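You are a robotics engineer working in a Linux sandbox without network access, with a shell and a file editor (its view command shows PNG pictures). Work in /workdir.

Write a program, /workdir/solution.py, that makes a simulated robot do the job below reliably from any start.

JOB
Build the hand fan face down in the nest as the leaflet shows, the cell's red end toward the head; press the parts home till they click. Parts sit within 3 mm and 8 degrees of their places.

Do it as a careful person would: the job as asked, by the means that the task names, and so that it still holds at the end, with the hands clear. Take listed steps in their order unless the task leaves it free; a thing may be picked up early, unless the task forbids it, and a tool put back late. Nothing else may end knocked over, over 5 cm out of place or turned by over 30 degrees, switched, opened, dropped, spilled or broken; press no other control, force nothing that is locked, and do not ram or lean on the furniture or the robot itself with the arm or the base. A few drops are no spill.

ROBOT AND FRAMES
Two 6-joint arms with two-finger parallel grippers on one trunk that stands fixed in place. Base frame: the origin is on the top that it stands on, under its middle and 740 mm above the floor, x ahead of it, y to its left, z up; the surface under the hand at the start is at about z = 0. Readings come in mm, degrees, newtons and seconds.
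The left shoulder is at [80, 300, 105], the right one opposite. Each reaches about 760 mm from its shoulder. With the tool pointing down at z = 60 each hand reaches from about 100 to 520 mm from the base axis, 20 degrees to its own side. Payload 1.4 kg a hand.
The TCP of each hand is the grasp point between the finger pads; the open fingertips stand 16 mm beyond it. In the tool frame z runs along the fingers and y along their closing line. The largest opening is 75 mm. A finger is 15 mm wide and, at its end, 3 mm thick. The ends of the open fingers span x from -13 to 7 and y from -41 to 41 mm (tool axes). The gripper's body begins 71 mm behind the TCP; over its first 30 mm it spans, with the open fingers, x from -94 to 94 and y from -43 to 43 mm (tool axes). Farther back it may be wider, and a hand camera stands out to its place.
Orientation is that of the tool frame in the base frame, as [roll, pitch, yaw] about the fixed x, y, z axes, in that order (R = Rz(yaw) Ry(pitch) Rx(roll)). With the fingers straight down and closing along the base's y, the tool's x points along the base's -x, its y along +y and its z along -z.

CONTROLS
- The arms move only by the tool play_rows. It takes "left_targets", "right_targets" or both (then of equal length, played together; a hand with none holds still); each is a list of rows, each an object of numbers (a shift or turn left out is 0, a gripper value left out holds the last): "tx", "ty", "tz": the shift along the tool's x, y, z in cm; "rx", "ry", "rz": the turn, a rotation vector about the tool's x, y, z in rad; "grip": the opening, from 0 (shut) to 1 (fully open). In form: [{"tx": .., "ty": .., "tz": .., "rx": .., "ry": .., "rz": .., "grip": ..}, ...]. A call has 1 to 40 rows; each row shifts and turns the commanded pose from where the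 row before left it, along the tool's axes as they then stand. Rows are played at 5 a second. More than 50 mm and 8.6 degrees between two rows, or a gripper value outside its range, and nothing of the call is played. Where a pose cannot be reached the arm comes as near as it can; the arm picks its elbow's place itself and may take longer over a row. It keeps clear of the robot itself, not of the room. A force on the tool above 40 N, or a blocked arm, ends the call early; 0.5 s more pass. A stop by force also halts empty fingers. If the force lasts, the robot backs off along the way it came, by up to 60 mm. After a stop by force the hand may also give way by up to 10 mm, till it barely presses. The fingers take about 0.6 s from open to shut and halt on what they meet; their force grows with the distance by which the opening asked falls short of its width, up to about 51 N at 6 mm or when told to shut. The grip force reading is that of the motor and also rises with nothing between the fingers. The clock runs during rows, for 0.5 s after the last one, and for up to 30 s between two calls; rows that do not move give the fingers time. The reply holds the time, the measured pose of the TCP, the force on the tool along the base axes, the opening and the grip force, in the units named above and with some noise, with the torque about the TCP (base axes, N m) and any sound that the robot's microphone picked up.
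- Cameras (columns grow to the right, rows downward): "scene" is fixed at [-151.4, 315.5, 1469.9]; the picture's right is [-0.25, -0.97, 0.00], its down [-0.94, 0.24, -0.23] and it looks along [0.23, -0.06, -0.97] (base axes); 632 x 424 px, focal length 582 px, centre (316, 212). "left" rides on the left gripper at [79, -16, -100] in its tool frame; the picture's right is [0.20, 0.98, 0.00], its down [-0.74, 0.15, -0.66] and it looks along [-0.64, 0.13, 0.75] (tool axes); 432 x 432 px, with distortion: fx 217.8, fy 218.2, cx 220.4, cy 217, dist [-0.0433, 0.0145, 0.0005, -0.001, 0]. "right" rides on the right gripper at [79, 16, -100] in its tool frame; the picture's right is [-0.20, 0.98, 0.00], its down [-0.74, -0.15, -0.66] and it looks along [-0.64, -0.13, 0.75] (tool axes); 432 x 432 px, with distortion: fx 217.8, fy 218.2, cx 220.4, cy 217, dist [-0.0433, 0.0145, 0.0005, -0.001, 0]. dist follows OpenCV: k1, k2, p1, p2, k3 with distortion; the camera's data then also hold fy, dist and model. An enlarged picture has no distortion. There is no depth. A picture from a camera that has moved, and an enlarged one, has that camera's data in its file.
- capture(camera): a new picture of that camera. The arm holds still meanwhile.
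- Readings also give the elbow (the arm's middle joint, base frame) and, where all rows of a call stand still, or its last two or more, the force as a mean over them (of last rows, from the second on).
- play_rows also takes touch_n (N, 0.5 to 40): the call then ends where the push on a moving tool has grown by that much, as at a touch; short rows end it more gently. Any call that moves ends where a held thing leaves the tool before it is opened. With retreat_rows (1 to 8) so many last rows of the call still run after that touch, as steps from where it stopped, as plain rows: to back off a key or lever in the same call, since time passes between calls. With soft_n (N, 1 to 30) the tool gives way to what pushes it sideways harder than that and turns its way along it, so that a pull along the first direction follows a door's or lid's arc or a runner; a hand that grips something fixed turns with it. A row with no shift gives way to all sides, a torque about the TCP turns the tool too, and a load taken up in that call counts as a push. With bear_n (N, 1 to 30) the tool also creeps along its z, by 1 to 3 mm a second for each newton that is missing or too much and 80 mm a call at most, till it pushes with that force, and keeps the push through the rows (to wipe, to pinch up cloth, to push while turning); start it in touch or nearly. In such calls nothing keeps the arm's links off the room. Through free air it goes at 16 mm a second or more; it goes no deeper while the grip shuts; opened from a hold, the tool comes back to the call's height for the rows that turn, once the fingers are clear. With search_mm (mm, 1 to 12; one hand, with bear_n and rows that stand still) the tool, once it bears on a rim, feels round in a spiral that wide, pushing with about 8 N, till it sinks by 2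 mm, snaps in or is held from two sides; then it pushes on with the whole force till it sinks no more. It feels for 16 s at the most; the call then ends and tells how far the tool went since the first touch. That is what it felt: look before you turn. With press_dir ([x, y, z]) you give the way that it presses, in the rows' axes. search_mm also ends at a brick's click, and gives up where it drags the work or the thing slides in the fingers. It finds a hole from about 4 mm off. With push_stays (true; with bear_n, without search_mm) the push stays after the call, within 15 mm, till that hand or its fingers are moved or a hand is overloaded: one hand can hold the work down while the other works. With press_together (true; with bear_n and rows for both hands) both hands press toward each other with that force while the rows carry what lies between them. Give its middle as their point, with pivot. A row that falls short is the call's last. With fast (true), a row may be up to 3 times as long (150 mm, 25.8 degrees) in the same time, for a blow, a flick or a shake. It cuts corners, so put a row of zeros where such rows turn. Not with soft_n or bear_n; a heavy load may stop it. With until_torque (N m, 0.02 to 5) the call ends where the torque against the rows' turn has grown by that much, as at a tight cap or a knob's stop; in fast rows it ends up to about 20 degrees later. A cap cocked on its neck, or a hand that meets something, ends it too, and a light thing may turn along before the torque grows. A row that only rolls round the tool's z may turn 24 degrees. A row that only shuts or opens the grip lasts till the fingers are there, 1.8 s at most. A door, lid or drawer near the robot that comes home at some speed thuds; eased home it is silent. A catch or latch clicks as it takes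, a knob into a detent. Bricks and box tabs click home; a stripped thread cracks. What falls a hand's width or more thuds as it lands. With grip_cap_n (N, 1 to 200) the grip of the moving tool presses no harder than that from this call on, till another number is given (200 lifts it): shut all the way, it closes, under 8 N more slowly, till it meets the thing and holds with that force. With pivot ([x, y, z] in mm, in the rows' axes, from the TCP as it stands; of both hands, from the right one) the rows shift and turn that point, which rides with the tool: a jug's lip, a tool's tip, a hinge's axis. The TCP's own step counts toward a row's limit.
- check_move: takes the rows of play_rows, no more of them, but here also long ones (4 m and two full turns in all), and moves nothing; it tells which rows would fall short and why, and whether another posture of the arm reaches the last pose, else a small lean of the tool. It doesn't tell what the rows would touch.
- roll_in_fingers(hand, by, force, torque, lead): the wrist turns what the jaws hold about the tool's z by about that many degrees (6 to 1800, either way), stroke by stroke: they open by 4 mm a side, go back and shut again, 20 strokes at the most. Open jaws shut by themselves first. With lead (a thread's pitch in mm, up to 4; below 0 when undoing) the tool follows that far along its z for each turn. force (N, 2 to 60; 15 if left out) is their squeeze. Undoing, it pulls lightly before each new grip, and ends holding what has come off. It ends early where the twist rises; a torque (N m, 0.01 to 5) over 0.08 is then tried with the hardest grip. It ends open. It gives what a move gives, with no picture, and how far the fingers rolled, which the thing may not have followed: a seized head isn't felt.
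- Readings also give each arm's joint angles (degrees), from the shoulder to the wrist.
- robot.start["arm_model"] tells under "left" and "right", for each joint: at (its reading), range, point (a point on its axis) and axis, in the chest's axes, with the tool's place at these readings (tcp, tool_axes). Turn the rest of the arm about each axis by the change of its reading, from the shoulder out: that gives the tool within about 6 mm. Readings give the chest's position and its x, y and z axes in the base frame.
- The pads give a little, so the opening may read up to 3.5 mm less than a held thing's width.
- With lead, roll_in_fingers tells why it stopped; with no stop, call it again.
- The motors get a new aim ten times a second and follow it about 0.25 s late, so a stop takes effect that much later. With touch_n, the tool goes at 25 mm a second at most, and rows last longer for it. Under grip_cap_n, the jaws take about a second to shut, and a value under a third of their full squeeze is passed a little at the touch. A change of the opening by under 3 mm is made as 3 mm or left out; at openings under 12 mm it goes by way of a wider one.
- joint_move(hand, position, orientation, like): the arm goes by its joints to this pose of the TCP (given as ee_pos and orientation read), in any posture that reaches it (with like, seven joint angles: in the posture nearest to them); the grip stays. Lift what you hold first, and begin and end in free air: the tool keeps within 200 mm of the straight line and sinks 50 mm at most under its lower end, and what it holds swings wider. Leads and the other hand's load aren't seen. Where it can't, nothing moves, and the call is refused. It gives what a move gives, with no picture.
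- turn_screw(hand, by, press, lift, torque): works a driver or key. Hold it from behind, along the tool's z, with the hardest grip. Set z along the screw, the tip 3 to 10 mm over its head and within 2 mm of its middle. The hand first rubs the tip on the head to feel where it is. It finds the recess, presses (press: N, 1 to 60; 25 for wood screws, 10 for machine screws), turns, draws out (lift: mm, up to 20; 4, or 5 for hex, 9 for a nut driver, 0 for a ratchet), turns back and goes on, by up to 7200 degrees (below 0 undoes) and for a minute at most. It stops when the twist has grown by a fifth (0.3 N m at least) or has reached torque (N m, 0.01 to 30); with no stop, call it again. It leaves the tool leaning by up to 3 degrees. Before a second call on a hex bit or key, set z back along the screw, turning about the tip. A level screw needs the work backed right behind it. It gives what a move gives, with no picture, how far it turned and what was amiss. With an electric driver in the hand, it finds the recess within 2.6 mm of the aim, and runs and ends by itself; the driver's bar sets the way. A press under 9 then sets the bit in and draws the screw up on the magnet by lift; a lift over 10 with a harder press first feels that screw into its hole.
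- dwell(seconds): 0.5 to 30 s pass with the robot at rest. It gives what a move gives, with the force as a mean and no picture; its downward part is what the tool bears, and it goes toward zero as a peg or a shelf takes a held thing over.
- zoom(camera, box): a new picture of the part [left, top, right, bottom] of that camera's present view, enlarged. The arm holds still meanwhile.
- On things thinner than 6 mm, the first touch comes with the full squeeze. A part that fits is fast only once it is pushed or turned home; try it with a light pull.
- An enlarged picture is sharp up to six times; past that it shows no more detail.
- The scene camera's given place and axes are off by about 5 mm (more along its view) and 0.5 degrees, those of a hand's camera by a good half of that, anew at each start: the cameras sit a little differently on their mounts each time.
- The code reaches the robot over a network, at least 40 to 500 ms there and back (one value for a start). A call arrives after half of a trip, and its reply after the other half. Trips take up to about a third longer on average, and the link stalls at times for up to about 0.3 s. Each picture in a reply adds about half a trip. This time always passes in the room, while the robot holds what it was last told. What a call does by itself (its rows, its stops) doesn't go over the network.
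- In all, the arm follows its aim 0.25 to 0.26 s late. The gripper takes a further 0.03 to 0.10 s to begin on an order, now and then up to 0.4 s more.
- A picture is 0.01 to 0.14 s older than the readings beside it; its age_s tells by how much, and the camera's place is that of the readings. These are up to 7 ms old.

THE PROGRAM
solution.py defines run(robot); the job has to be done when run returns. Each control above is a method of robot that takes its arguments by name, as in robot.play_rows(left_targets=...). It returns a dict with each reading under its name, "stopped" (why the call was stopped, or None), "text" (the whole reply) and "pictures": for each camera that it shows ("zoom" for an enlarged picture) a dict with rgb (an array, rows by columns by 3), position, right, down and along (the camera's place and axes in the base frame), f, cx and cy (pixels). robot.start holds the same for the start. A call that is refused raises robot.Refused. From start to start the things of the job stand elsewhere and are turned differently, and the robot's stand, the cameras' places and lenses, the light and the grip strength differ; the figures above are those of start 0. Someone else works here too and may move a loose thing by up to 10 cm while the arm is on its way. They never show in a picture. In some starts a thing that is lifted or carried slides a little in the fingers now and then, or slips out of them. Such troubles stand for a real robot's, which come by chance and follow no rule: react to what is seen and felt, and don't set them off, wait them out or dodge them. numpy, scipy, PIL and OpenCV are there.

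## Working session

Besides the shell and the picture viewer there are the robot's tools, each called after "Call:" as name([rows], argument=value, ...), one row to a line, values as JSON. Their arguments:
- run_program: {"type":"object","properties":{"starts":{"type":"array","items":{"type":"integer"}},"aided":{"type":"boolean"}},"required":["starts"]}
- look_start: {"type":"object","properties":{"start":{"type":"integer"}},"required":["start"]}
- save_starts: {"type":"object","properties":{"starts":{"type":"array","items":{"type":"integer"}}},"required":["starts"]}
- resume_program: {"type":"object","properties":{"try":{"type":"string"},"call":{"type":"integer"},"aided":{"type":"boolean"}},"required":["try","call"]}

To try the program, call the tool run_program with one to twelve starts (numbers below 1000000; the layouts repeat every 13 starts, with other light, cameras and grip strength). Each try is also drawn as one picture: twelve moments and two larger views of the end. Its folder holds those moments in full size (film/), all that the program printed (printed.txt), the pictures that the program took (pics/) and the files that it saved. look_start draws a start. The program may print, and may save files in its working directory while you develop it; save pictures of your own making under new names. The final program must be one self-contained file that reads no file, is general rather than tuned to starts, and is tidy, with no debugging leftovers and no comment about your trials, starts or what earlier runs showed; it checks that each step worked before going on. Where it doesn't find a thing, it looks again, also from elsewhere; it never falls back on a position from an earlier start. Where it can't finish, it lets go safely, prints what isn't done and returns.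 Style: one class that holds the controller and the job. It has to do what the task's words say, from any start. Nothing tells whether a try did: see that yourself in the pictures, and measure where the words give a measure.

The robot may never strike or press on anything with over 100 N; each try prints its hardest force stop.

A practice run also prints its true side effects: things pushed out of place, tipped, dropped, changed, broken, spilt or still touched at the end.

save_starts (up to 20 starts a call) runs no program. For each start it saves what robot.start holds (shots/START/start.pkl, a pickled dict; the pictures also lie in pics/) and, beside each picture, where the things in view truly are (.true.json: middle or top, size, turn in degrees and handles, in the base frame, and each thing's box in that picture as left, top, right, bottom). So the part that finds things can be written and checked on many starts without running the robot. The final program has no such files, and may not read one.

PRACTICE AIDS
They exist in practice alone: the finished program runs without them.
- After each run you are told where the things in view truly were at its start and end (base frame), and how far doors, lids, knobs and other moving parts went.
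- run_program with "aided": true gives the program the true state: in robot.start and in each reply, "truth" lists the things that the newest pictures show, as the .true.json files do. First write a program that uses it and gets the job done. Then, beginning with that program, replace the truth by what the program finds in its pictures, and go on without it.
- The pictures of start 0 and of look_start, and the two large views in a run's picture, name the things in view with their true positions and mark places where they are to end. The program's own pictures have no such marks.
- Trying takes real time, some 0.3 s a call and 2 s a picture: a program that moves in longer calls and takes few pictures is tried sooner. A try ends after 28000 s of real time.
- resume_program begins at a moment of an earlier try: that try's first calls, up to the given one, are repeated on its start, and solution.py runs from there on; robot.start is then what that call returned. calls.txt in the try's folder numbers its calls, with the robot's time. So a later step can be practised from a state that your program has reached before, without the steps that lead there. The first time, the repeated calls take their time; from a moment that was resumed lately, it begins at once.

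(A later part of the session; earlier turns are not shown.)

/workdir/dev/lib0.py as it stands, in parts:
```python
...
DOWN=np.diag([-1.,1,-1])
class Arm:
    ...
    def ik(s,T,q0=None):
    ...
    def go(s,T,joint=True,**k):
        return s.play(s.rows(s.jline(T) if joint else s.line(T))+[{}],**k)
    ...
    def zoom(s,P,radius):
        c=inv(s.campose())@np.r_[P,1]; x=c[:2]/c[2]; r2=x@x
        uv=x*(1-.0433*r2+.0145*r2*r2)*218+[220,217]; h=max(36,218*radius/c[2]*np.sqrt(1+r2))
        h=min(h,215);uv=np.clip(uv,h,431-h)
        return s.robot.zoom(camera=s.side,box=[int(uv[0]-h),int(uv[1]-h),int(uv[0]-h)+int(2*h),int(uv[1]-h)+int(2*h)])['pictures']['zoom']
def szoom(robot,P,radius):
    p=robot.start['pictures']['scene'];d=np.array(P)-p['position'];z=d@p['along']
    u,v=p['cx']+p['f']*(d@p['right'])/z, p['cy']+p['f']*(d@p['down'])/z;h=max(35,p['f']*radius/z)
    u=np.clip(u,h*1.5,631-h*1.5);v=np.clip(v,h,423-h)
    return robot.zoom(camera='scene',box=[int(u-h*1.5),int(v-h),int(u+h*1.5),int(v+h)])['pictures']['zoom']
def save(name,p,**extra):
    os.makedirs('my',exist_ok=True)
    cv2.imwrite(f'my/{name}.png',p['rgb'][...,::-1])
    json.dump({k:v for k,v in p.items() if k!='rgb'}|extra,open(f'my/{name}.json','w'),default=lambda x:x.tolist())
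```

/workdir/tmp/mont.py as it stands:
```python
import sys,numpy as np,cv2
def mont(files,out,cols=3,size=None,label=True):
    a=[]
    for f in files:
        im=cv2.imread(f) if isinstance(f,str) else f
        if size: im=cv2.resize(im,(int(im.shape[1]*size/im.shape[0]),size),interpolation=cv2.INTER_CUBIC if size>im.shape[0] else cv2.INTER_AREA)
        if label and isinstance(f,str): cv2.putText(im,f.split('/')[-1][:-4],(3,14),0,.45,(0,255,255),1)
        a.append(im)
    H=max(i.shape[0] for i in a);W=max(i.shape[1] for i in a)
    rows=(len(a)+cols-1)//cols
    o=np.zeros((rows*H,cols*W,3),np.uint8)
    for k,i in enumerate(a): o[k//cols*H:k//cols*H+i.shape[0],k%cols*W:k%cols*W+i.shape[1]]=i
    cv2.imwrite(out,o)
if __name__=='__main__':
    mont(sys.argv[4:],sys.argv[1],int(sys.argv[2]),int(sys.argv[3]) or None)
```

View /workdir/tmp/a.png

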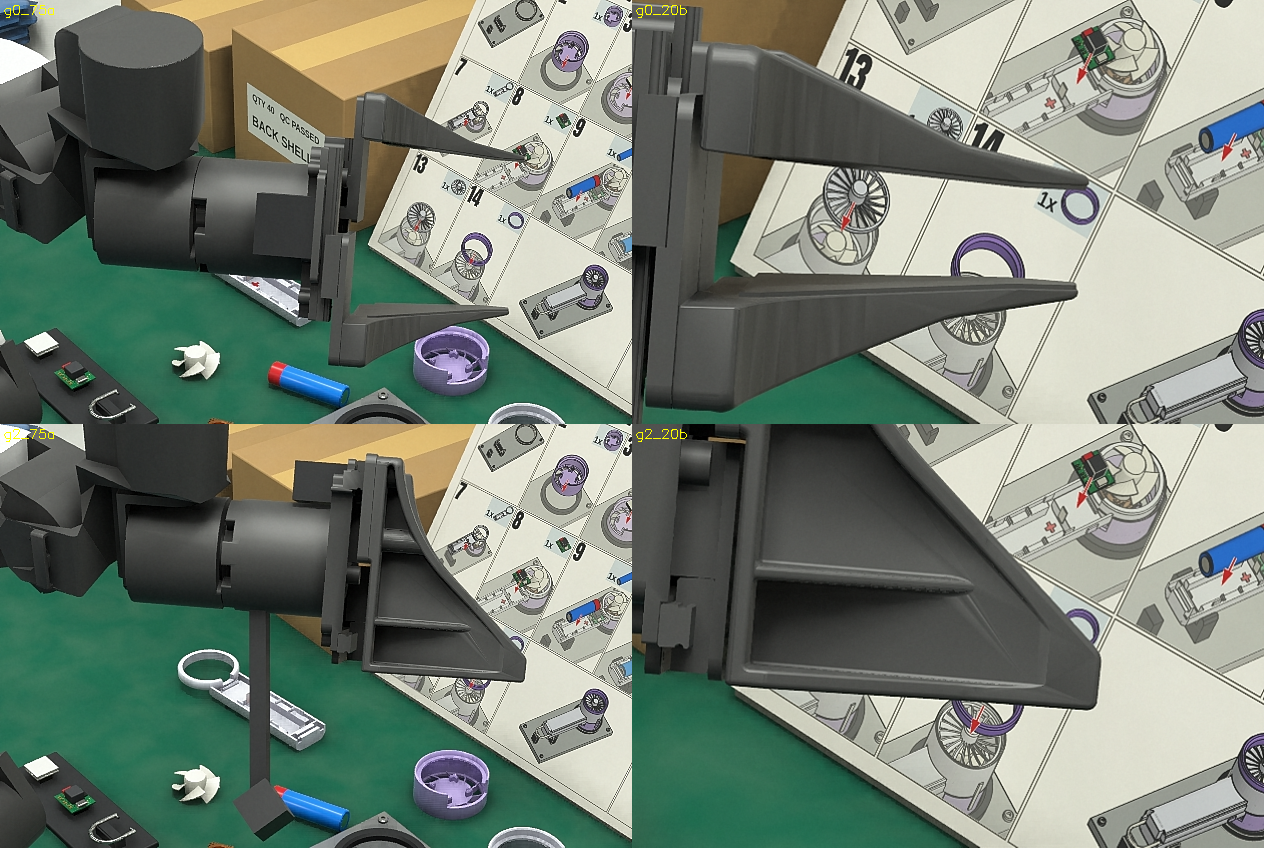

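```bash
cd /workdir
cat > dev/geo.py <<'E'
import cv2
import numpy as np
from scipy.spatial.transform import Rotation


def pose(p=(0, 0, 0), R=None):
    T = np.eye(4)
    T[:3, 3] = p
    if R is not None:
        T[:3, :3] = R
    return T


def rot(axes, degrees):
    return Rotation.from_euler(axes, degrees, degrees=True).as_matrix()


def spin(axis, degrees):
    return pose(R=rot(axis, degrees))


def inv(T):
    return pose(-T[:3, :3].T @ T[:3, 3], T[:3, :3].T)


def apply(T, points):
    return np.asarray(points, float) @ T[:3, :3].T + T[:3, 3]


def rotvec(R):
    return Rotation.from_matrix(R[:3, :3]).as_rotvec()


def turn(vector):
    return cv2.Rodrigues(np.asarray(vector, float))[0]


def unit(v):
    return v / (np.linalg.norm(v, axis=-1, keepdims=True) + 1e-12)


def heading(T):
    return np.degrees(np.arctan2(T[1, 0] - T[0, 1], T[0, 0] + T[1, 1]))


def wrap(angle, period=360):
    return (angle + period / 2) % period - period / 2


def loft(rings, closed=False):
    """Mesh through a row of equally long point rings, joined up or capped at both ends."""
    rings = np.asarray(rings, float)
    n, m = rings.shape[:2]
    faces = []
    for i in range(n if closed else n - 1):
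        for j in range(m):
            a, b, c, d = i * m + j, i * m + (j + 1) % m, (i + 1) % n * m + (j + 1) % m, (i + 1) % n * m + j
            faces += [(a, b, c), (a, c, d)]
    if not closed:
        for j in range(1, m - 1):
            faces += [(0, j + 1, j), ((n - 1) * m, (n - 1) * m + j, (n - 1) * m + j + 1)]
    V, F = rings.reshape(-1, 3), np.array(faces)
    return V, F if np.linalg.det(V[F]).sum() > 0 else F[:, ::-1]


def lathe(profile, first=0, last=360, at=(0, 0), sides=48):
    """An (r, z) outline turned about z."""
    r, z = np.array(profile, float).T
    whole = last - first == 360
    angles = np.radians(np.linspace(first, last, sides + 1)[:sides + 1 - whole])
    return loft([np.c_[at[0] + r * np.cos(a), at[1] + r * np.sin(a), z] for a in angles], whole)


def tube(inner, outer, low, high, **kw):
    return lathe([(inner, low), (outer, low), (outer, high), (inner, high)], **kw)


def disc(radius, low, high, at=(0, 0), sides=32):
    a = np.arange(sides) * 2 * np.pi / sides
    return prism(np.c_[at[0] + radius * np.cos(a), at[1] + radius * np.sin(a)], low, high)


def prism(outline, low, high, axes=(0, 1, 2)):
    """An outline drawn out along the third of the given axes."""
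    return loft([np.c_[outline, np.full(len(outline), h)][:, np.argsort(axes)] for h in (low, high)])


def box(x0, x1, y0, y1, z0, z1):
    return prism([(x0, y0), (x1, y0), (x1, y1), (x0, y1)], z0, z1)


def wire(path, radius):
    """A round wire along a level path."""
    path = np.array(path, float)
    side = np.cross(unit(np.gradient(path, axis=0)), [0, 0, 1])
    a = np.arange(20)[:, None] * np.pi / 10
    return loft([p + radius * (np.cos(a) * s + np.sin(a) * [0, 0, 1]) for p, s in zip(path, side)])


def moved(mesh, T):
    return apply(T, mesh[0]), mesh[1]


def mirrored(mesh):
    return [mesh, (mesh[0] * [-1, 1, 1], mesh[1][:, ::-1])]
E
cat > dev/vis.py <<'E'
class Shape:
    """Meshes joined into one, with the edges that a camera can see."""

    def __init__(self, meshes):
        starts = np.cumsum([0] + [len(V) for V, _ in meshes])
        self.V = np.vstack([V for V, _ in meshes])
        self.F = np.vstack([F + s for (_, F), s in zip(meshes, starts)])
        a, b, c = self.V[self.F].transpose(1, 0, 2)
        self.normal = unit(np.cross(b - a, c - a))
        sides = np.sort(self.F[:, [0, 1, 1, 2, 2, 0]].reshape(-1, 2), axis=1)
        order = np.lexsort(sides.T)
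        self.edges, self.beside = sides[order[::2]], order.reshape(-1, 2) // 3
        bend = np.abs((self.normal[self.beside[:, 0]] * self.normal[self.beside[:, 1]]).sum(1))
        keep = bend < 0.99995
        self.edges, self.beside, self.sharp = self.edges[keep], self.beside[keep], bend[keep] < 0.93

    def facing(self, eye):
        return ((eye - self.V[self.F[:, 0]]) * self.normal).sum(1) > 0

    def hides(self, eye, points, margin=0.25):
        """Which of the points lie behind this shape as seen from the eye."""
        a, b, c = (self.V[self.F[self.facing(eye)]] - eye).transpose(1, 0, 2)
        volume = (a * np.cross(b, c)).sum(1)[:, None]
        rays = (points - eye).astype(np.float32)
        u, v, w = (rays @ (np.cross(p, q) / volume).T.astype(np.float32) for p, q in ((b, c), (c, a), (a, b)))
        beyond = 1 + margin / np.linalg.norm(rays, axis=1, keepdims=True)
        return ((np.minimum(np.minimum(u, v), w) > 0) & (u + v + w > beyond)).any(1)

    def outline(self, eye, count):
        """Evenly spread points on the visible edges, as edge numbers and shares of their length."""
        front = self.facing(eye)[self.beside]
        seen = np.flatnonzero((front[:, 0] != front[:, 1]) | (self.sharp & front[:, 0]))
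        a, b = self.V[self.edges[seen]].transpose(1, 0, 2)
        length = np.linalg.norm(np.cross(b - a, unit(a - eye)), axis=1) + 1e-6
        ends = np.cumsum(length)
        marks = (np.arange(count) + 0.5) * ends[-1] / count
        k = np.searchsorted(ends, marks)
        edge, share = seen[k], 1 - (ends[k] - marks) / length[k]
        free = ~self.hides(eye, self.points(edge, share)[0])
        return edge[free], share[free]

    def points(self, edge, share):
        a, b = self.V[self.edges[edge]].transpose(1, 0, 2)
        return a + share[:, None] * (b - a), unit(b - a)


class View:
    """A picture without distortion and the pose of its camera."""

    def __init__(self, picture, T=None):
        axes = np.c_[picture["right"], picture["down"], picture["along"]]
        self.T = pose(picture["position"], Rotation.from_matrix(axes).as_matrix()) if T is None else T
        self.rgb = picture["rgb"]
        self.f, self.c = picture["f"], np.array([picture["cx"], picture["cy"]]) - 0.5
        self.size = np.array(self.rgb.shape[1::-1])
        self.smooth = cv2.GaussianBlur(self.rgb.astype(np.float32), (0, 0), 0.7)

    def project(self, points):
        X = apply(inv(self.T), points)
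        return self.c + self.f * X[..., :2] / np.maximum(X[..., 2:], 1)

    def inside(self, uv, margin=3):
        return ((uv > margin) & (uv < self.size - 1 - margin)).all(-1)

    def ground(self, uv, height=0):
        rays = np.insert((np.asarray(uv) - self.c) / self.f, 2, 1, axis=-1) @ self.T[:3, :3].T
        return self.T[:3, 3] + rays * (height - self.T[2, 3]) / np.minimum(rays[..., 2:], -1e-3)

    def sample(self, uv, image=None):
        uv = np.float32(uv)
        return cv2.remap(self.smooth if image is None else image, uv[..., 0], uv[..., 1], cv2.INTER_LINEAR,
                         borderMode=cv2.BORDER_REPLICATE)

    def scale(self, point):
        return self.f / np.linalg.norm(point[:3] - self.T[:3, 3])

    def visible(self, shape, T, screens, count):
        """Edge points of a posed shape that are in the picture and behind none of the (shape, pose) screens."""
        eye = self.T[:3, 3]
        edge, share = shape.outline(apply(inv(T), eye), count)
        X = apply(T, shape.points(edge, share)[0])
        keep = self.inside(self.project(X))
        for screen, S in screens:
            keep[keep] = ~screen.hides(apply(inv(S), eye), apply(inv(S), X[keep]))
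        return edge[keep], share[keep]

    def lines(self, X, along):
        uv = self.project(X)
        t = unit(self.project(X + 0.1 * along) - uv)
        return uv, np.stack([-t[..., 1], t[..., 0]], -1)

    def steps(self, uv, normal, reach):
        """Places (pixels along the normals) and strengths of the colour steps near each point."""
        s = np.arange(-reach - 2, reach + 3)
        line = uv[:, None] + s[:, None] * normal[:, None]
        side = normal[:, None, ::-1] * [1.5, -1.5]
        colour = (self.sample(line) + self.sample(line + side) + self.sample(line - side)) / 3
        g = np.linalg.norm(colour[:, 2:] - colour[:, :-2], axis=2) / 2
        a, b, c = g[:, :-2], g[:, 1:-1], g[:, 2:]
        peak = (b > a) & (b >= c) & (b > 2)
        return s[2:-2] + np.clip(0.5 * (a - c) / np.minimum(a - 2 * b + c, -1e-6), -0.5, 0.5), np.where(peak, b, 0)

    def match(self, uv, normal, spread):
        """Offset to the likeliest colour step for each edge point, and how much it counts."""
        at, strength = self.steps(uv, normal, int(2.5 * spread) + 2)
        weight = strength / (strength + 8) * np.exp(-0.5 * (at / spread) ** 2)
        best = np.arange(len(uv)), weight.argmax(1)
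        return at[best], weight[best]

    def slopes(self, X, normal, centre):
        """How far edge points move along their normals (pixels) for a shift and a turn about the centre."""
        Y = apply(inv(self.T), X)
        g = np.c_[normal, -(normal * Y[:, :2]).sum(1) / Y[:, 2]] * self.f / Y[:, 2:] @ self.T[:3, :3].T
        return np.c_[g, np.cross(X - centre, g)]
E
cat > dev/tools.py <<'E'
import json,glob,sys,pickle
for _f in('geo','vis'): exec(open(f'/workdir/dev/{_f}.py').read())
sys.path.insert(0,'/workdir/tmp')
from mont import mont
np.set_printoptions(precision=2,suppress=True,linewidth=160)
def load(path):
    path=path.removesuffix('.png');j=json.load(open(path+'.json'))
    j={k:np.array(v) if isinstance(v,list) and k!='truth' else v for k,v in j.items()}
    j['rgb']=cv2.imread(path+'.png')[...,::-1].copy();v=View(j);v.j=j;v.name=path;return v
def overlay(v,items,zoom=2,crop=True,count=1500,screens=()):
    uvs=[]
    for sh,T in items:
        e,s=v.visible(sh,T,[i for i in items if i[0] is not sh]+list(screens),count); uvs.append(v.project(apply(T,sh.points(e,s)[0])))
    uv=np.vstack(uvs);lo=np.zeros(2);hi=v.size
    if crop and len(uv): lo=np.maximum(uv.min(0)-12,0).astype(int);hi=np.minimum(uv.max(0)+12,v.size).astype(int)
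    lo=np.int32(lo);im=v.rgb[lo[1]:hi[1],lo[0]:hi[0],::-1]
    if zoom>20: zoom=zoom/max(im.shape[:2])
    im=cv2.resize(im,None,fx=zoom,fy=zoom,interpolation=cv2.INTER_CUBIC)
    for k,uv in enumerate(uvs):
        for p in (uv-lo+.5)*zoom-.5: cv2.circle(im,tuple(np.int32(p*16)),10,[(0,0,255),(0,255,255),(255,0,255),(255,255,0)][k%4],-1,cv2.LINE_AA,4)
    return im
def rectify(v,T,x0,x1,y0,y1,px=10,grid=5):
    X,Y=np.meshgrid(np.arange(x0,x1,1/px),np.arange(y1,y0,-1/px))
    uv=v.project(apply(T,np.stack([X,Y,0*X],-1))).astype(np.float32)
    im=cv2.remap(v.rgb,uv[...,0],uv[...,1],cv2.INTER_CUBIC)[...,::-1].copy();g=im.copy()
    for x in range(int(np.ceil(x0/grid))*grid,int(x1)+1,grid):
        u=int(round((x-x0)*px));cv2.line(g,(u,0),(u,9999),(0,255,255),1);cv2.putText(im,str(x),(u+1,10),0,.35,(0,0,255),1)
    for y in range(int(np.ceil(y0/grid))*grid,int(y1)+1,grid):
        u=int(round((y1-y)*px));cv2.line(g,(0,u),(9999,u),(0,255,255),1);cv2.putText(im,str(y),(0,u-2),0,.35,(0,0,255),1)
    return cv2.addWeighted(im,.75,g,.25,0)
def truepose(t,z=None):
    return pose(np.array(t['centre'])*[1,1,0]+[0,0,t['foot_top_z'][0] if z is None else z],rot('z',t['yaw']))
E
cat > tmp/r1.py <<'E'
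exec(open('dev/tools.py').read())
ims=[]
for n,z,r in (('housing',26,35),('ring',11,35),('grille',4,35),('rotor',17,25),('board',2,17),('loop',2,22)):
    v=load(f'runs/009_start4/my/{n}');t=v.j['truth'];T=truepose(t)@pose([0,0,z])
    ims.append(rectify(v,T,-r,r,-r,r,220/r))
mont(ims,'tmp/a.png',3)
ims=[]
for n,z in(('frame',13),('shell',30)):
  for k in(0,2):
    v=load(f'runs/009_start{4 if n=="shell" else 9}/my/{n}{k}');t=v.j['truth'];T=truepose(t,0)@pose([0,0,z])@spin('z',90)
    ims.append(rectify(v,T,-90+k*40,10+k*40,-35,35,6.5))
mont(ims,'tmp/b.png',2)
E
python3 tmp/r1.py
```

```text
(no output)
```

View /workdir/tmp/a.png

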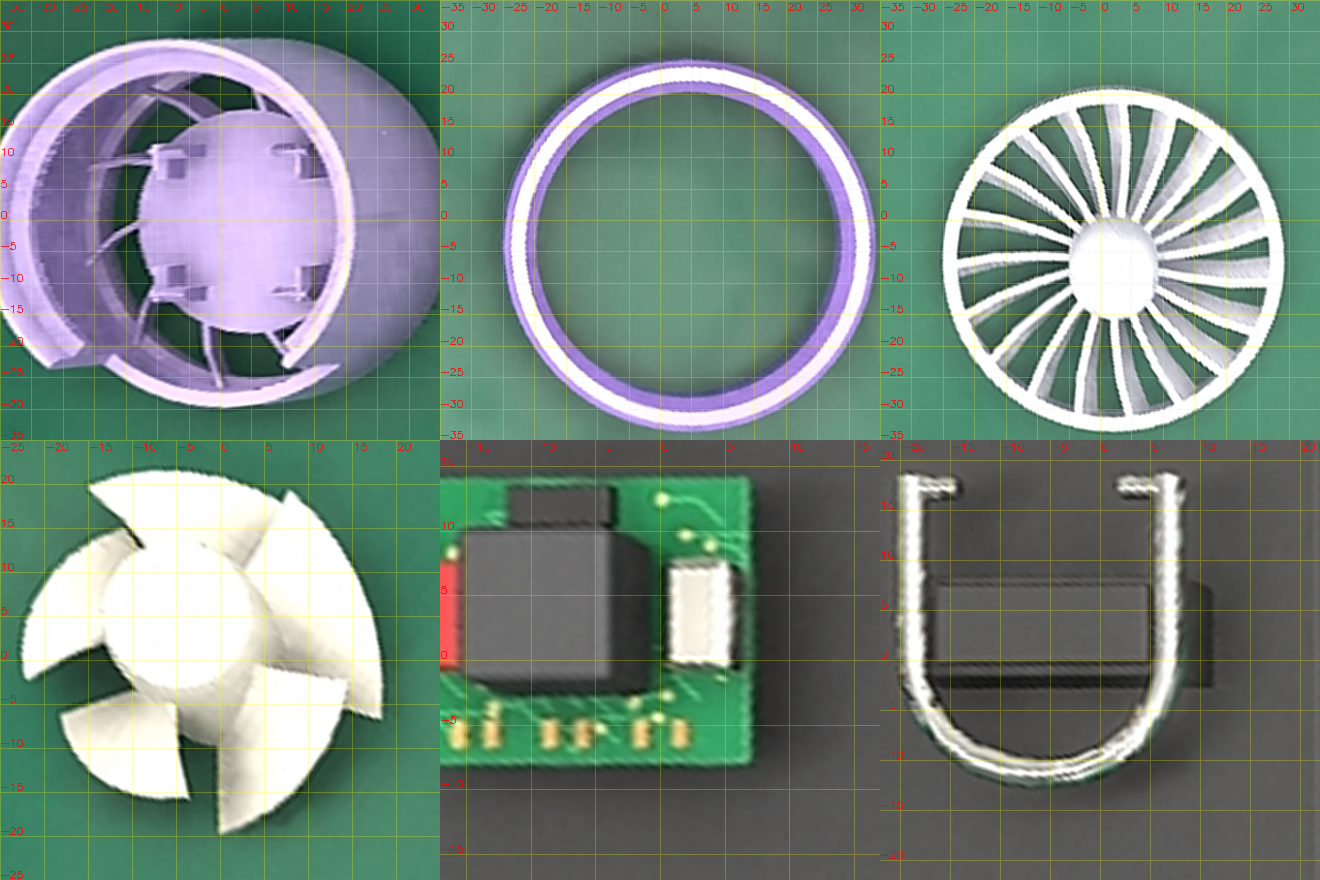

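View /workdir/tmp/b.png

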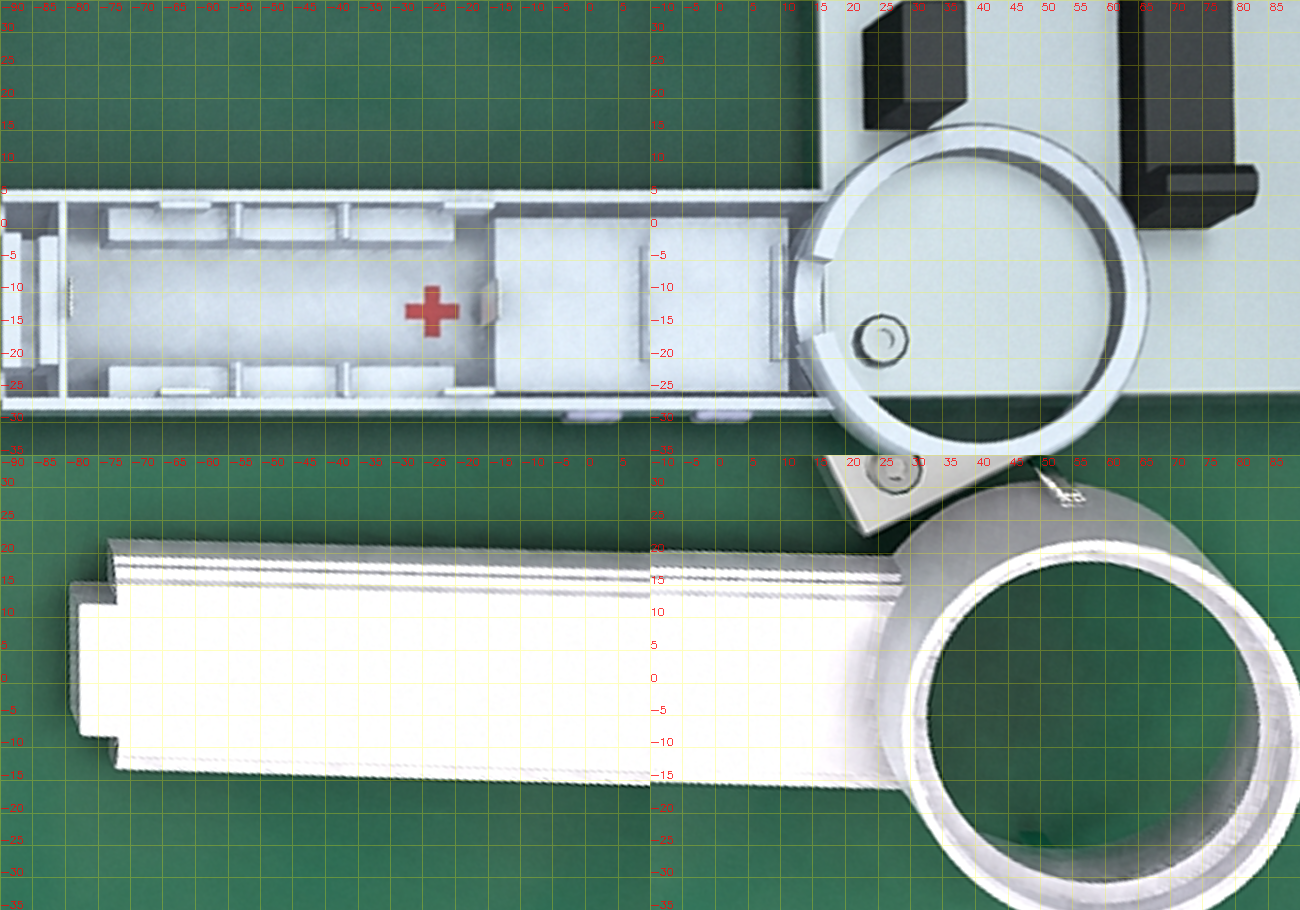

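```bash
cd /workdir; cat > tmp/r1.py <<'E'
exec(open('dev/tools.py').read())
ims=[]
for s in(11,3,4,12,9,2):
    v=load(f'runs/009_start{s}/my/scene')
    y=-150 if s==3 else 130
    ims.append(rectify(v,pose([0,0,5]),100,450,y-160,y+160,1.25,50))
mont(ims,'tmp/a.png',3)
E
python3 tmp/r1.py
```

```text
(no output)
```

View /workdir/tmp/a.png

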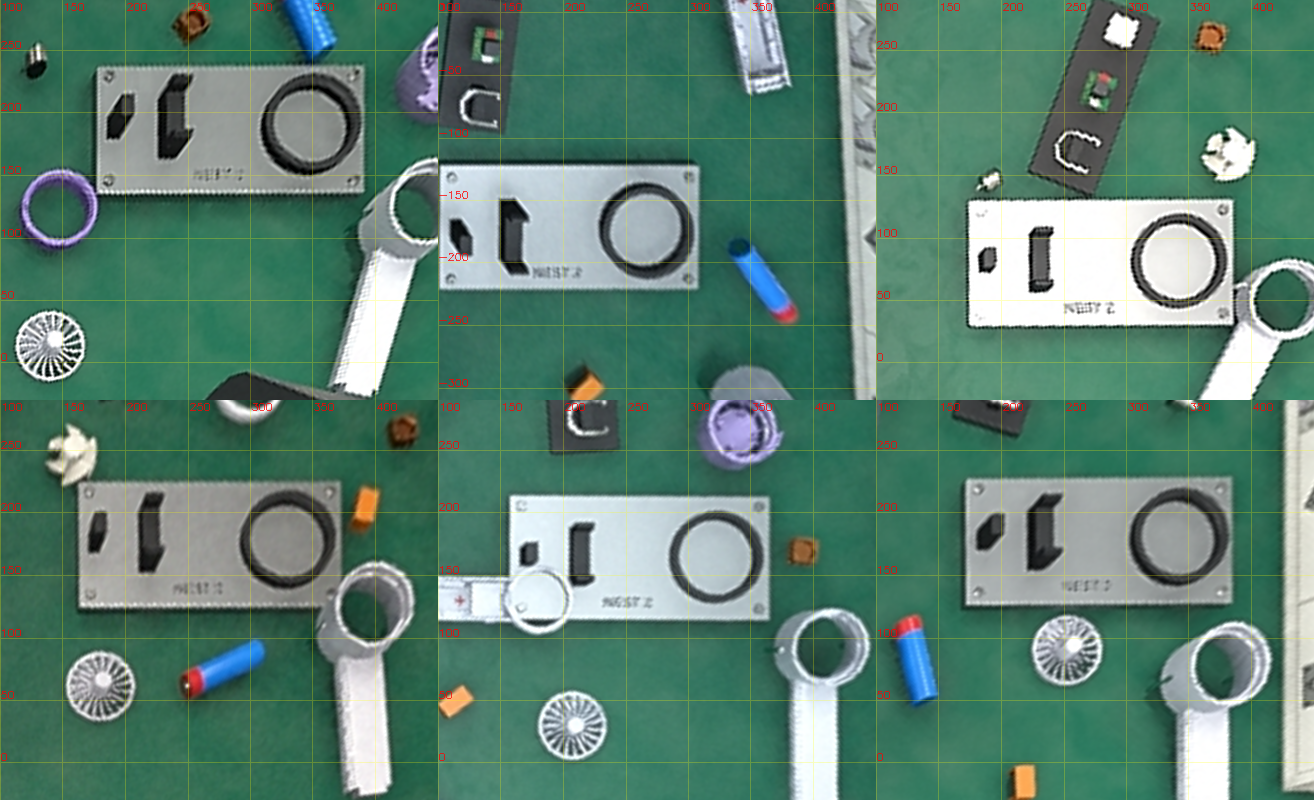

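```bash
cd /workdir; cat > dev/t1.py <<'E'
NEST={-219.5:(345,187),-226.1:(265,-175),-47.3:(340,82),-134.7:(322,165)}
def run(robot):
    L=Arm(robot,'left');Rr=Arm(robot,'right')
    N=np.r_[NEST[robot.start['pictures']['scene']['position'][0]],5]
    L.go(pose([240,300,110],DOWN));Rr.go(pose([240,-300,110],DOWN))
    for A,sg in((L,1),(Rr,-1)):
        A.go(pose([60-40,sg*(300+180),130],rot('z',sg*100)@DOWN))
    for k,d in enumerate((0,-70,-135)): save(f'ns{k}',szoom(robot,N+[d,0,0],55))
    A=L if N[1]>0 else Rr
    rng=np.random.default_rng(0);k=0
    while k<26:
        yaw=rng.uniform(-150,150);tilt=rng.uniform(-5,15) if k%2 else 0
        R=rot('z',yaw)@DOWN@rot('y',-tilt)@rot('x',rng.uniform(-8,8)*(k%2))
        C=N+[-65,0,0]
        p=C*[1,1,0]+rot('z',yaw)@[rng.uniform(0,50),rng.uniform(-60,60),0]+[0,0,rng.uniform(75,150)]
        T=pose(p,R)
        if A.ik(T)[1]<5 or np.linalg.norm(p[:2]-A.base)<220 or p[0]>330: continue
        A.go(T)
        save(f'nh{k:02}',A.zoom(C,115),T=A.T,q=A.q,cmd=A.cmd,side=A.side);k+=1
        if k%5==0:
            save(f'nr{k:02}',A.zoom(N,50),T=A.T,q=A.q,cmd=A.cmd,side=A.side)
            save(f'nt{k:02}',A.zoom(N+[-135,0,10],45),T=A.T,q=A.q,cmd=A.cmd,side=A.side)
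E
cat dev/lib0.py dev/t1.py > solution.py
```

```text
(no output)
```

Call:
run_program(starts=[11,3,4,9])

```text
start 11: the program ran to its end; ended at 93 s after 69 calls; force stops 0; side effects: none; picture: runs/010_start11/film.png
truly, at the start (base frame, mm): front housing middle [439.0, 216.0, 13.0], turned -7.0 degrees; round grille middle [135.0, 9.0, 6.0], turned -172.0 degrees; copper heat sink middle [246.0, 263.0, 5.0], turned -56.0 degrees; small motor middle [120.0, 234.0, 8.0], turned -175.0 degrees; small rotor middle [280.0, 344.0, 8.0], turned 137.0 degrees; bare frame middle [382.0, 417.0, 9.0], turned 7.0 degrees; driver board middle [187.0, 377.0, 19.0], turned -88.0 degrees; banded cell middle [332.0, 264.0, 9.0], turned 24.0 degrees; cell clamp middle [211.0, -151.0, 6.0], turned -110.0 degrees; wire loop middle [188.0, 327.0, 16.0], turned -88.0 degrees; open back shell middle [389.0, 43.0, 17.0], turned -13.0 degrees; trim ring middle [139.0, 114.0, 5.0], turned -117.0 degrees; carton of trim rings middle [599.0, -345.0, 55.0], turned -88.0 degrees; hand fan leaflet middle [604.0, 189.0, 133.0], turned -87.0 degrees; carton of rotors middle [593.0, -155.0, 85.0], turned -89.0 degrees; parts pallet middle [187.0, 377.0, 8.0], turned -88.0 degrees
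truly, at the end (base frame, mm): front housing middle [439.0, 216.0, 13.0], turned -7.0 degrees; ceramic cooler tile middle [186.0, 427.0, 16.0], turned -88.0 degrees; round grille middle [135.0, 9.0, 6.0], turned -172.0 degrees; copper heat sink middle [246.0, 263.0, 5.0], turned -56.0 degrees; small motor middle [120.0, 234.0, 8.0], turned -175.0 degrees; small rotor middle [280.0, 344.0, 8.0], turned 137.0 degrees; bare frame middle [382.0, 417.0, 9.0], turned 7.0 degrees; driver board middle [187.0, 377.0, 19.0], turned -88.0 degrees; banded cell middle [332.0, 264.0, 9.0], turned 24.0 degrees; wire loop middle [188.0, 327.0, 16.0], turned -88.0 degrees; open back shell middle [389.0, 43.0, 17.0], turned -13.0 degrees; trim ring middle [139.0, 114.0, 5.0], turned -117.0 degrees; parts pallet middle [187.0, 377.0, 8.0], turned -88.0 degrees; hand fan leaflet middle [604.0, 189.0, 133.0], turned -87.0 degrees; carton of back shells middle [599.0, 505.0, 70.0], turned -91.0 degrees

start 3: the program ran to its end; ended at 98 s after 69 calls; force stops 0; side effects: none; picture: runs/010_start3/film.png
truly, at the start (base frame, mm): front housing middle [244.0, 163.0, 13.0], turned -133.0 degrees; ceramic cooler tile middle [159.0, 25.0, 16.0], turned -97.0 degrees; round grille middle [261.0, -462.0, 6.0], turned -124.0 degrees; copper heat sink middle [221.0, 91.0, 5.0], turned 69.0 degrees; small motor middle [30.0, 94.0, 8.0], turned 12.0 degrees; small rotor middle [94.0, 150.0, 8.0], turned -131.0 degrees; bare frame middle [365.0, 14.0, 9.0], turned 13.0 degrees; driver board middle [153.0, -25.0, 19.0], turned -97.0 degrees; banded cell middle [380.0, -218.0, 9.0], turned -144.0 degrees; cell clamp middle [237.0, -306.0, 6.0], turned -132.0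 degrees; wire loop middle [146.0, -75.0, 16.0], turned -97.0 degrees; open back shell middle [363.0, -361.0, 17.0], turned -2.0 degrees; trim ring middle [122.0, -544.0, 5.0], turned 36.0 degrees; carton of front housings middle [543.0, 345.0, 55.0], turned -92.0 degrees; hand fan leaflet middle [550.0, -183.0, 133.0], turned -86.0 degrees; carton of back shells middle [549.0, 155.0, 70.0], turned -91.0 degrees
truly, at the end (base frame, mm): front housing middle [244.0, 163.0, 13.0], turned -133.0 degrees; ceramic cooler tile middle [159.0, 25.0, 16.0], turned -97.0 degrees; round grille middle [261.0, -462.0, 6.0], turned -124.0 degrees; copper heat sink middle [221.0, 91.0, 5.0], turned 69.0 degrees; small motor middle [30.0, 94.0, 8.0], turned 12.0 degrees; small rotor middle [94.0, 150.0, 8.0], turned -131.0 degrees; bare frame middle [365.0, 14.0, 9.0], turned 13.0 degrees; driver board middle [153.0, -25.0, 19.0], turned -97.0 degrees; banded cell middle [380.0, -218.0, 9.0], turned -144.0 degrees; cell clamp middle [237.0, -306.0, 6.0], turned -132.0 degrees; wire loop middle [146.0, -75.0, 16.0], turned -97.0 degrees; open back shell middle [363.0, -361.0, 17.0], turned -2.0 degrees; trim ring middle [122.0, -544.0, 5.0], turned 36.0 degrees; parts pallet middle [153.0, -25.0, 8.0], turned -97.0 degrees; yellow tray middle [-7.0, 700.0, 15.0], turned -90.0 degrees; hand fan leaflet middle [550.0, -183.0, 133.0], turned -86.0 degrees

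start 4: the program ran to its end; ended at 101 s after 69 calls; force stops 0; side effects: none; picture: runs/010_start4/film.png
truly, at the start (base frame, mm): front housing middle [407.0, 360.0, 13.0], turned -135.0 degrees; ceramic cooler tile middle [287.0, 256.0, 16.0], turned -111.0 degrees; round grille middle [244.0, -67.0, 6.0], turned 102.0 degrees; copper heat sink middle [362.0, 254.0, 5.0], turned 164.0 degrees; small motor middle [183.0, 139.0, 8.0], turned -59.0 degrees; small rotor middle [375.0, 161.0, 8.0], turned -95.0 degrees; bare frame middle [169.0, 447.0, 9.0], turned 87.0 degrees; driver board middle [269.0, 209.0, 19.0], turned -111.0 degrees; banded cell middle [353.0, -254.0, 9.0], turned 88.0 degrees; cell clamp middle [406.0, -132.0, 6.0], turned -76.0 degrees; wire loop middle [251.0, 163.0, 16.0], turned -111.0 degrees; open back shell middle [385.0, -4.0, 17.0], turned -26.0 degrees; trim ring middle [84.0, -76.0, 5.0], turned 68.0 degrees; parts pallet middle [269.0, 209.0, 8.0], turned -111.0 degrees; carton of rotors middle [593.0, -255.0, 85.0], turned -89.0 degrees; carton of back shells middle [599.0, 405.0, 70.0], turned -91.0 degrees
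truly, at the end (base frame, mm): front housing middle [407.0, 360.0, 13.0], turned -135.0 degrees; ceramic cooler tile middle [287.0, 256.0, 16.0], turned -111.0 degrees; round grille middle [244.0, -67.0, 6.0], turned 102.0 degrees; copper heat sink middle [362.0, 254.0, 5.0], turned 164.0 degrees; small motor middle [183.0, 139.0, 8.0], turned -59.0 degrees; small rotor middle [375.0, 161.0, 8.0], turned -95.0 degrees; bare frame middle [169.0, 447.0, 9.0], turned 87.0 degrees; driver board middle [269.0, 209.0, 19.0], turned -111.0 degrees; banded cell middle [353.0, -254.0, 9.0], turned 88.0 degrees; cell clamp middle [406.0, -132.0, 6.0], turned -76.0 degrees; wire loop middle [251.0, 163.0, 16.0], turned -111.0 degrees; open back shell middle [385.0, -4.0, 17.0], turned -26.0 degrees; trim ring middle [84.0, -76.0, 5.0], turned 68.0 degrees; parts pallet middle [269.0, 209.0, 8.0], turned -111.0 degrees; hand fan leaflet middle [585.0, 77.0, 133.0], turned -90.0 degrees; carton of rotors middle [593.0, -255.0, 85.0], turned -89.0 degrees

start 9: the program ran to its end; ended at 105 s after 69 calls; force stops 0; side effects: none; picture: runs/010_start9/film.png
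truly, at the start (base frame, mm): front housing middle [352.0, 278.0, 13.0], turned 117.0 degrees; round grille middle [221.0, 40.0, 6.0], turned 19.0 degrees; copper heat sink middle [407.0, 182.0, 5.0], turned -95.0 degrees; small motor middle [219.0, 499.0, 8.0], turned 65.0 degrees; small rotor middle [408.0, 501.0, 8.0], turned -34.0 degrees; bare frame middle [139.0, 141.0, 9.0], turned -91.0 degrees; driver board middle [225.0, 336.0, 19.0], turned -86.0 degrees; banded cell middle [113.0, -36.0, 9.0], turned -126.0 degrees; cell clamp middle [124.0, 58.0, 6.0], turned -143.0 degrees; wire loop middle [228.0, 286.0, 16.0], turned -86.0 degrees; open back shell middle [412.0, 51.0, 17.0], turned 3.0 degrees; trim ring middle [210.0, -102.0, 5.0], turned 141.0 degrees; parts pallet middle [225.0, 336.0, 8.0], turned -86.0 degrees; carton of trim rings middle [599.0, -345.0, 55.0], turned -88.0 degrees; hand fan leaflet middle [588.0, 160.0, 133.0], turned -90.0 degrees; carton of rotors middle [593.0, -155.0, 85.0], turned -89.0 degrees
truly, at the end (base frame, mm): front housing middle [352.0, 278.0, 13.0], turned 117.0 degrees; ceramic cooler tile middle [222.0, 386.0, 16.0], turned -86.0 degrees; round grille middle [221.0, 40.0, 6.0], turned 19.0 degrees; copper heat sink middle [407.0, 182.0, 5.0], turned -95.0 degrees; small rotor middle [408.0, 501.0, 8.0], turned -34.0 degrees; bare frame middle [139.0, 141.0, 9.0], turned -91.0 degrees; driver board middle [225.0, 336.0, 19.0], turned -86.0 degrees; banded cell middle [113.0, -36.0, 9.0], turned -126.0 degrees; cell clamp middle [124.0, 58.0, 6.0], turned -143.0 degrees; wire loop middle [228.0, 286.0, 16.0], turned -86.0 degrees; open back shell middle [412.0, 51.0, 17.0], turned 3.0 degrees; trim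 ring middle [210.0, -102.0, 5.0], turned 141.0 degrees; parts pallet middle [225.0, 336.0, 8.0], turned -86.0 degrees; hand fan leaflet middle [588.0, 160.0, 133.0], turned -90.0 degrees; carton of rotors middle [593.0, -155.0, 85.0], turned -89.0 degrees
```

```bash
cd /workdir; R=runs/010_start11/my; python3 tmp/mont.py tmp/a.png 3 0 $R/ns*.png  $R/nr0*.png $R/nt05.png $R/nt10.png
```

```text
(no output)
```

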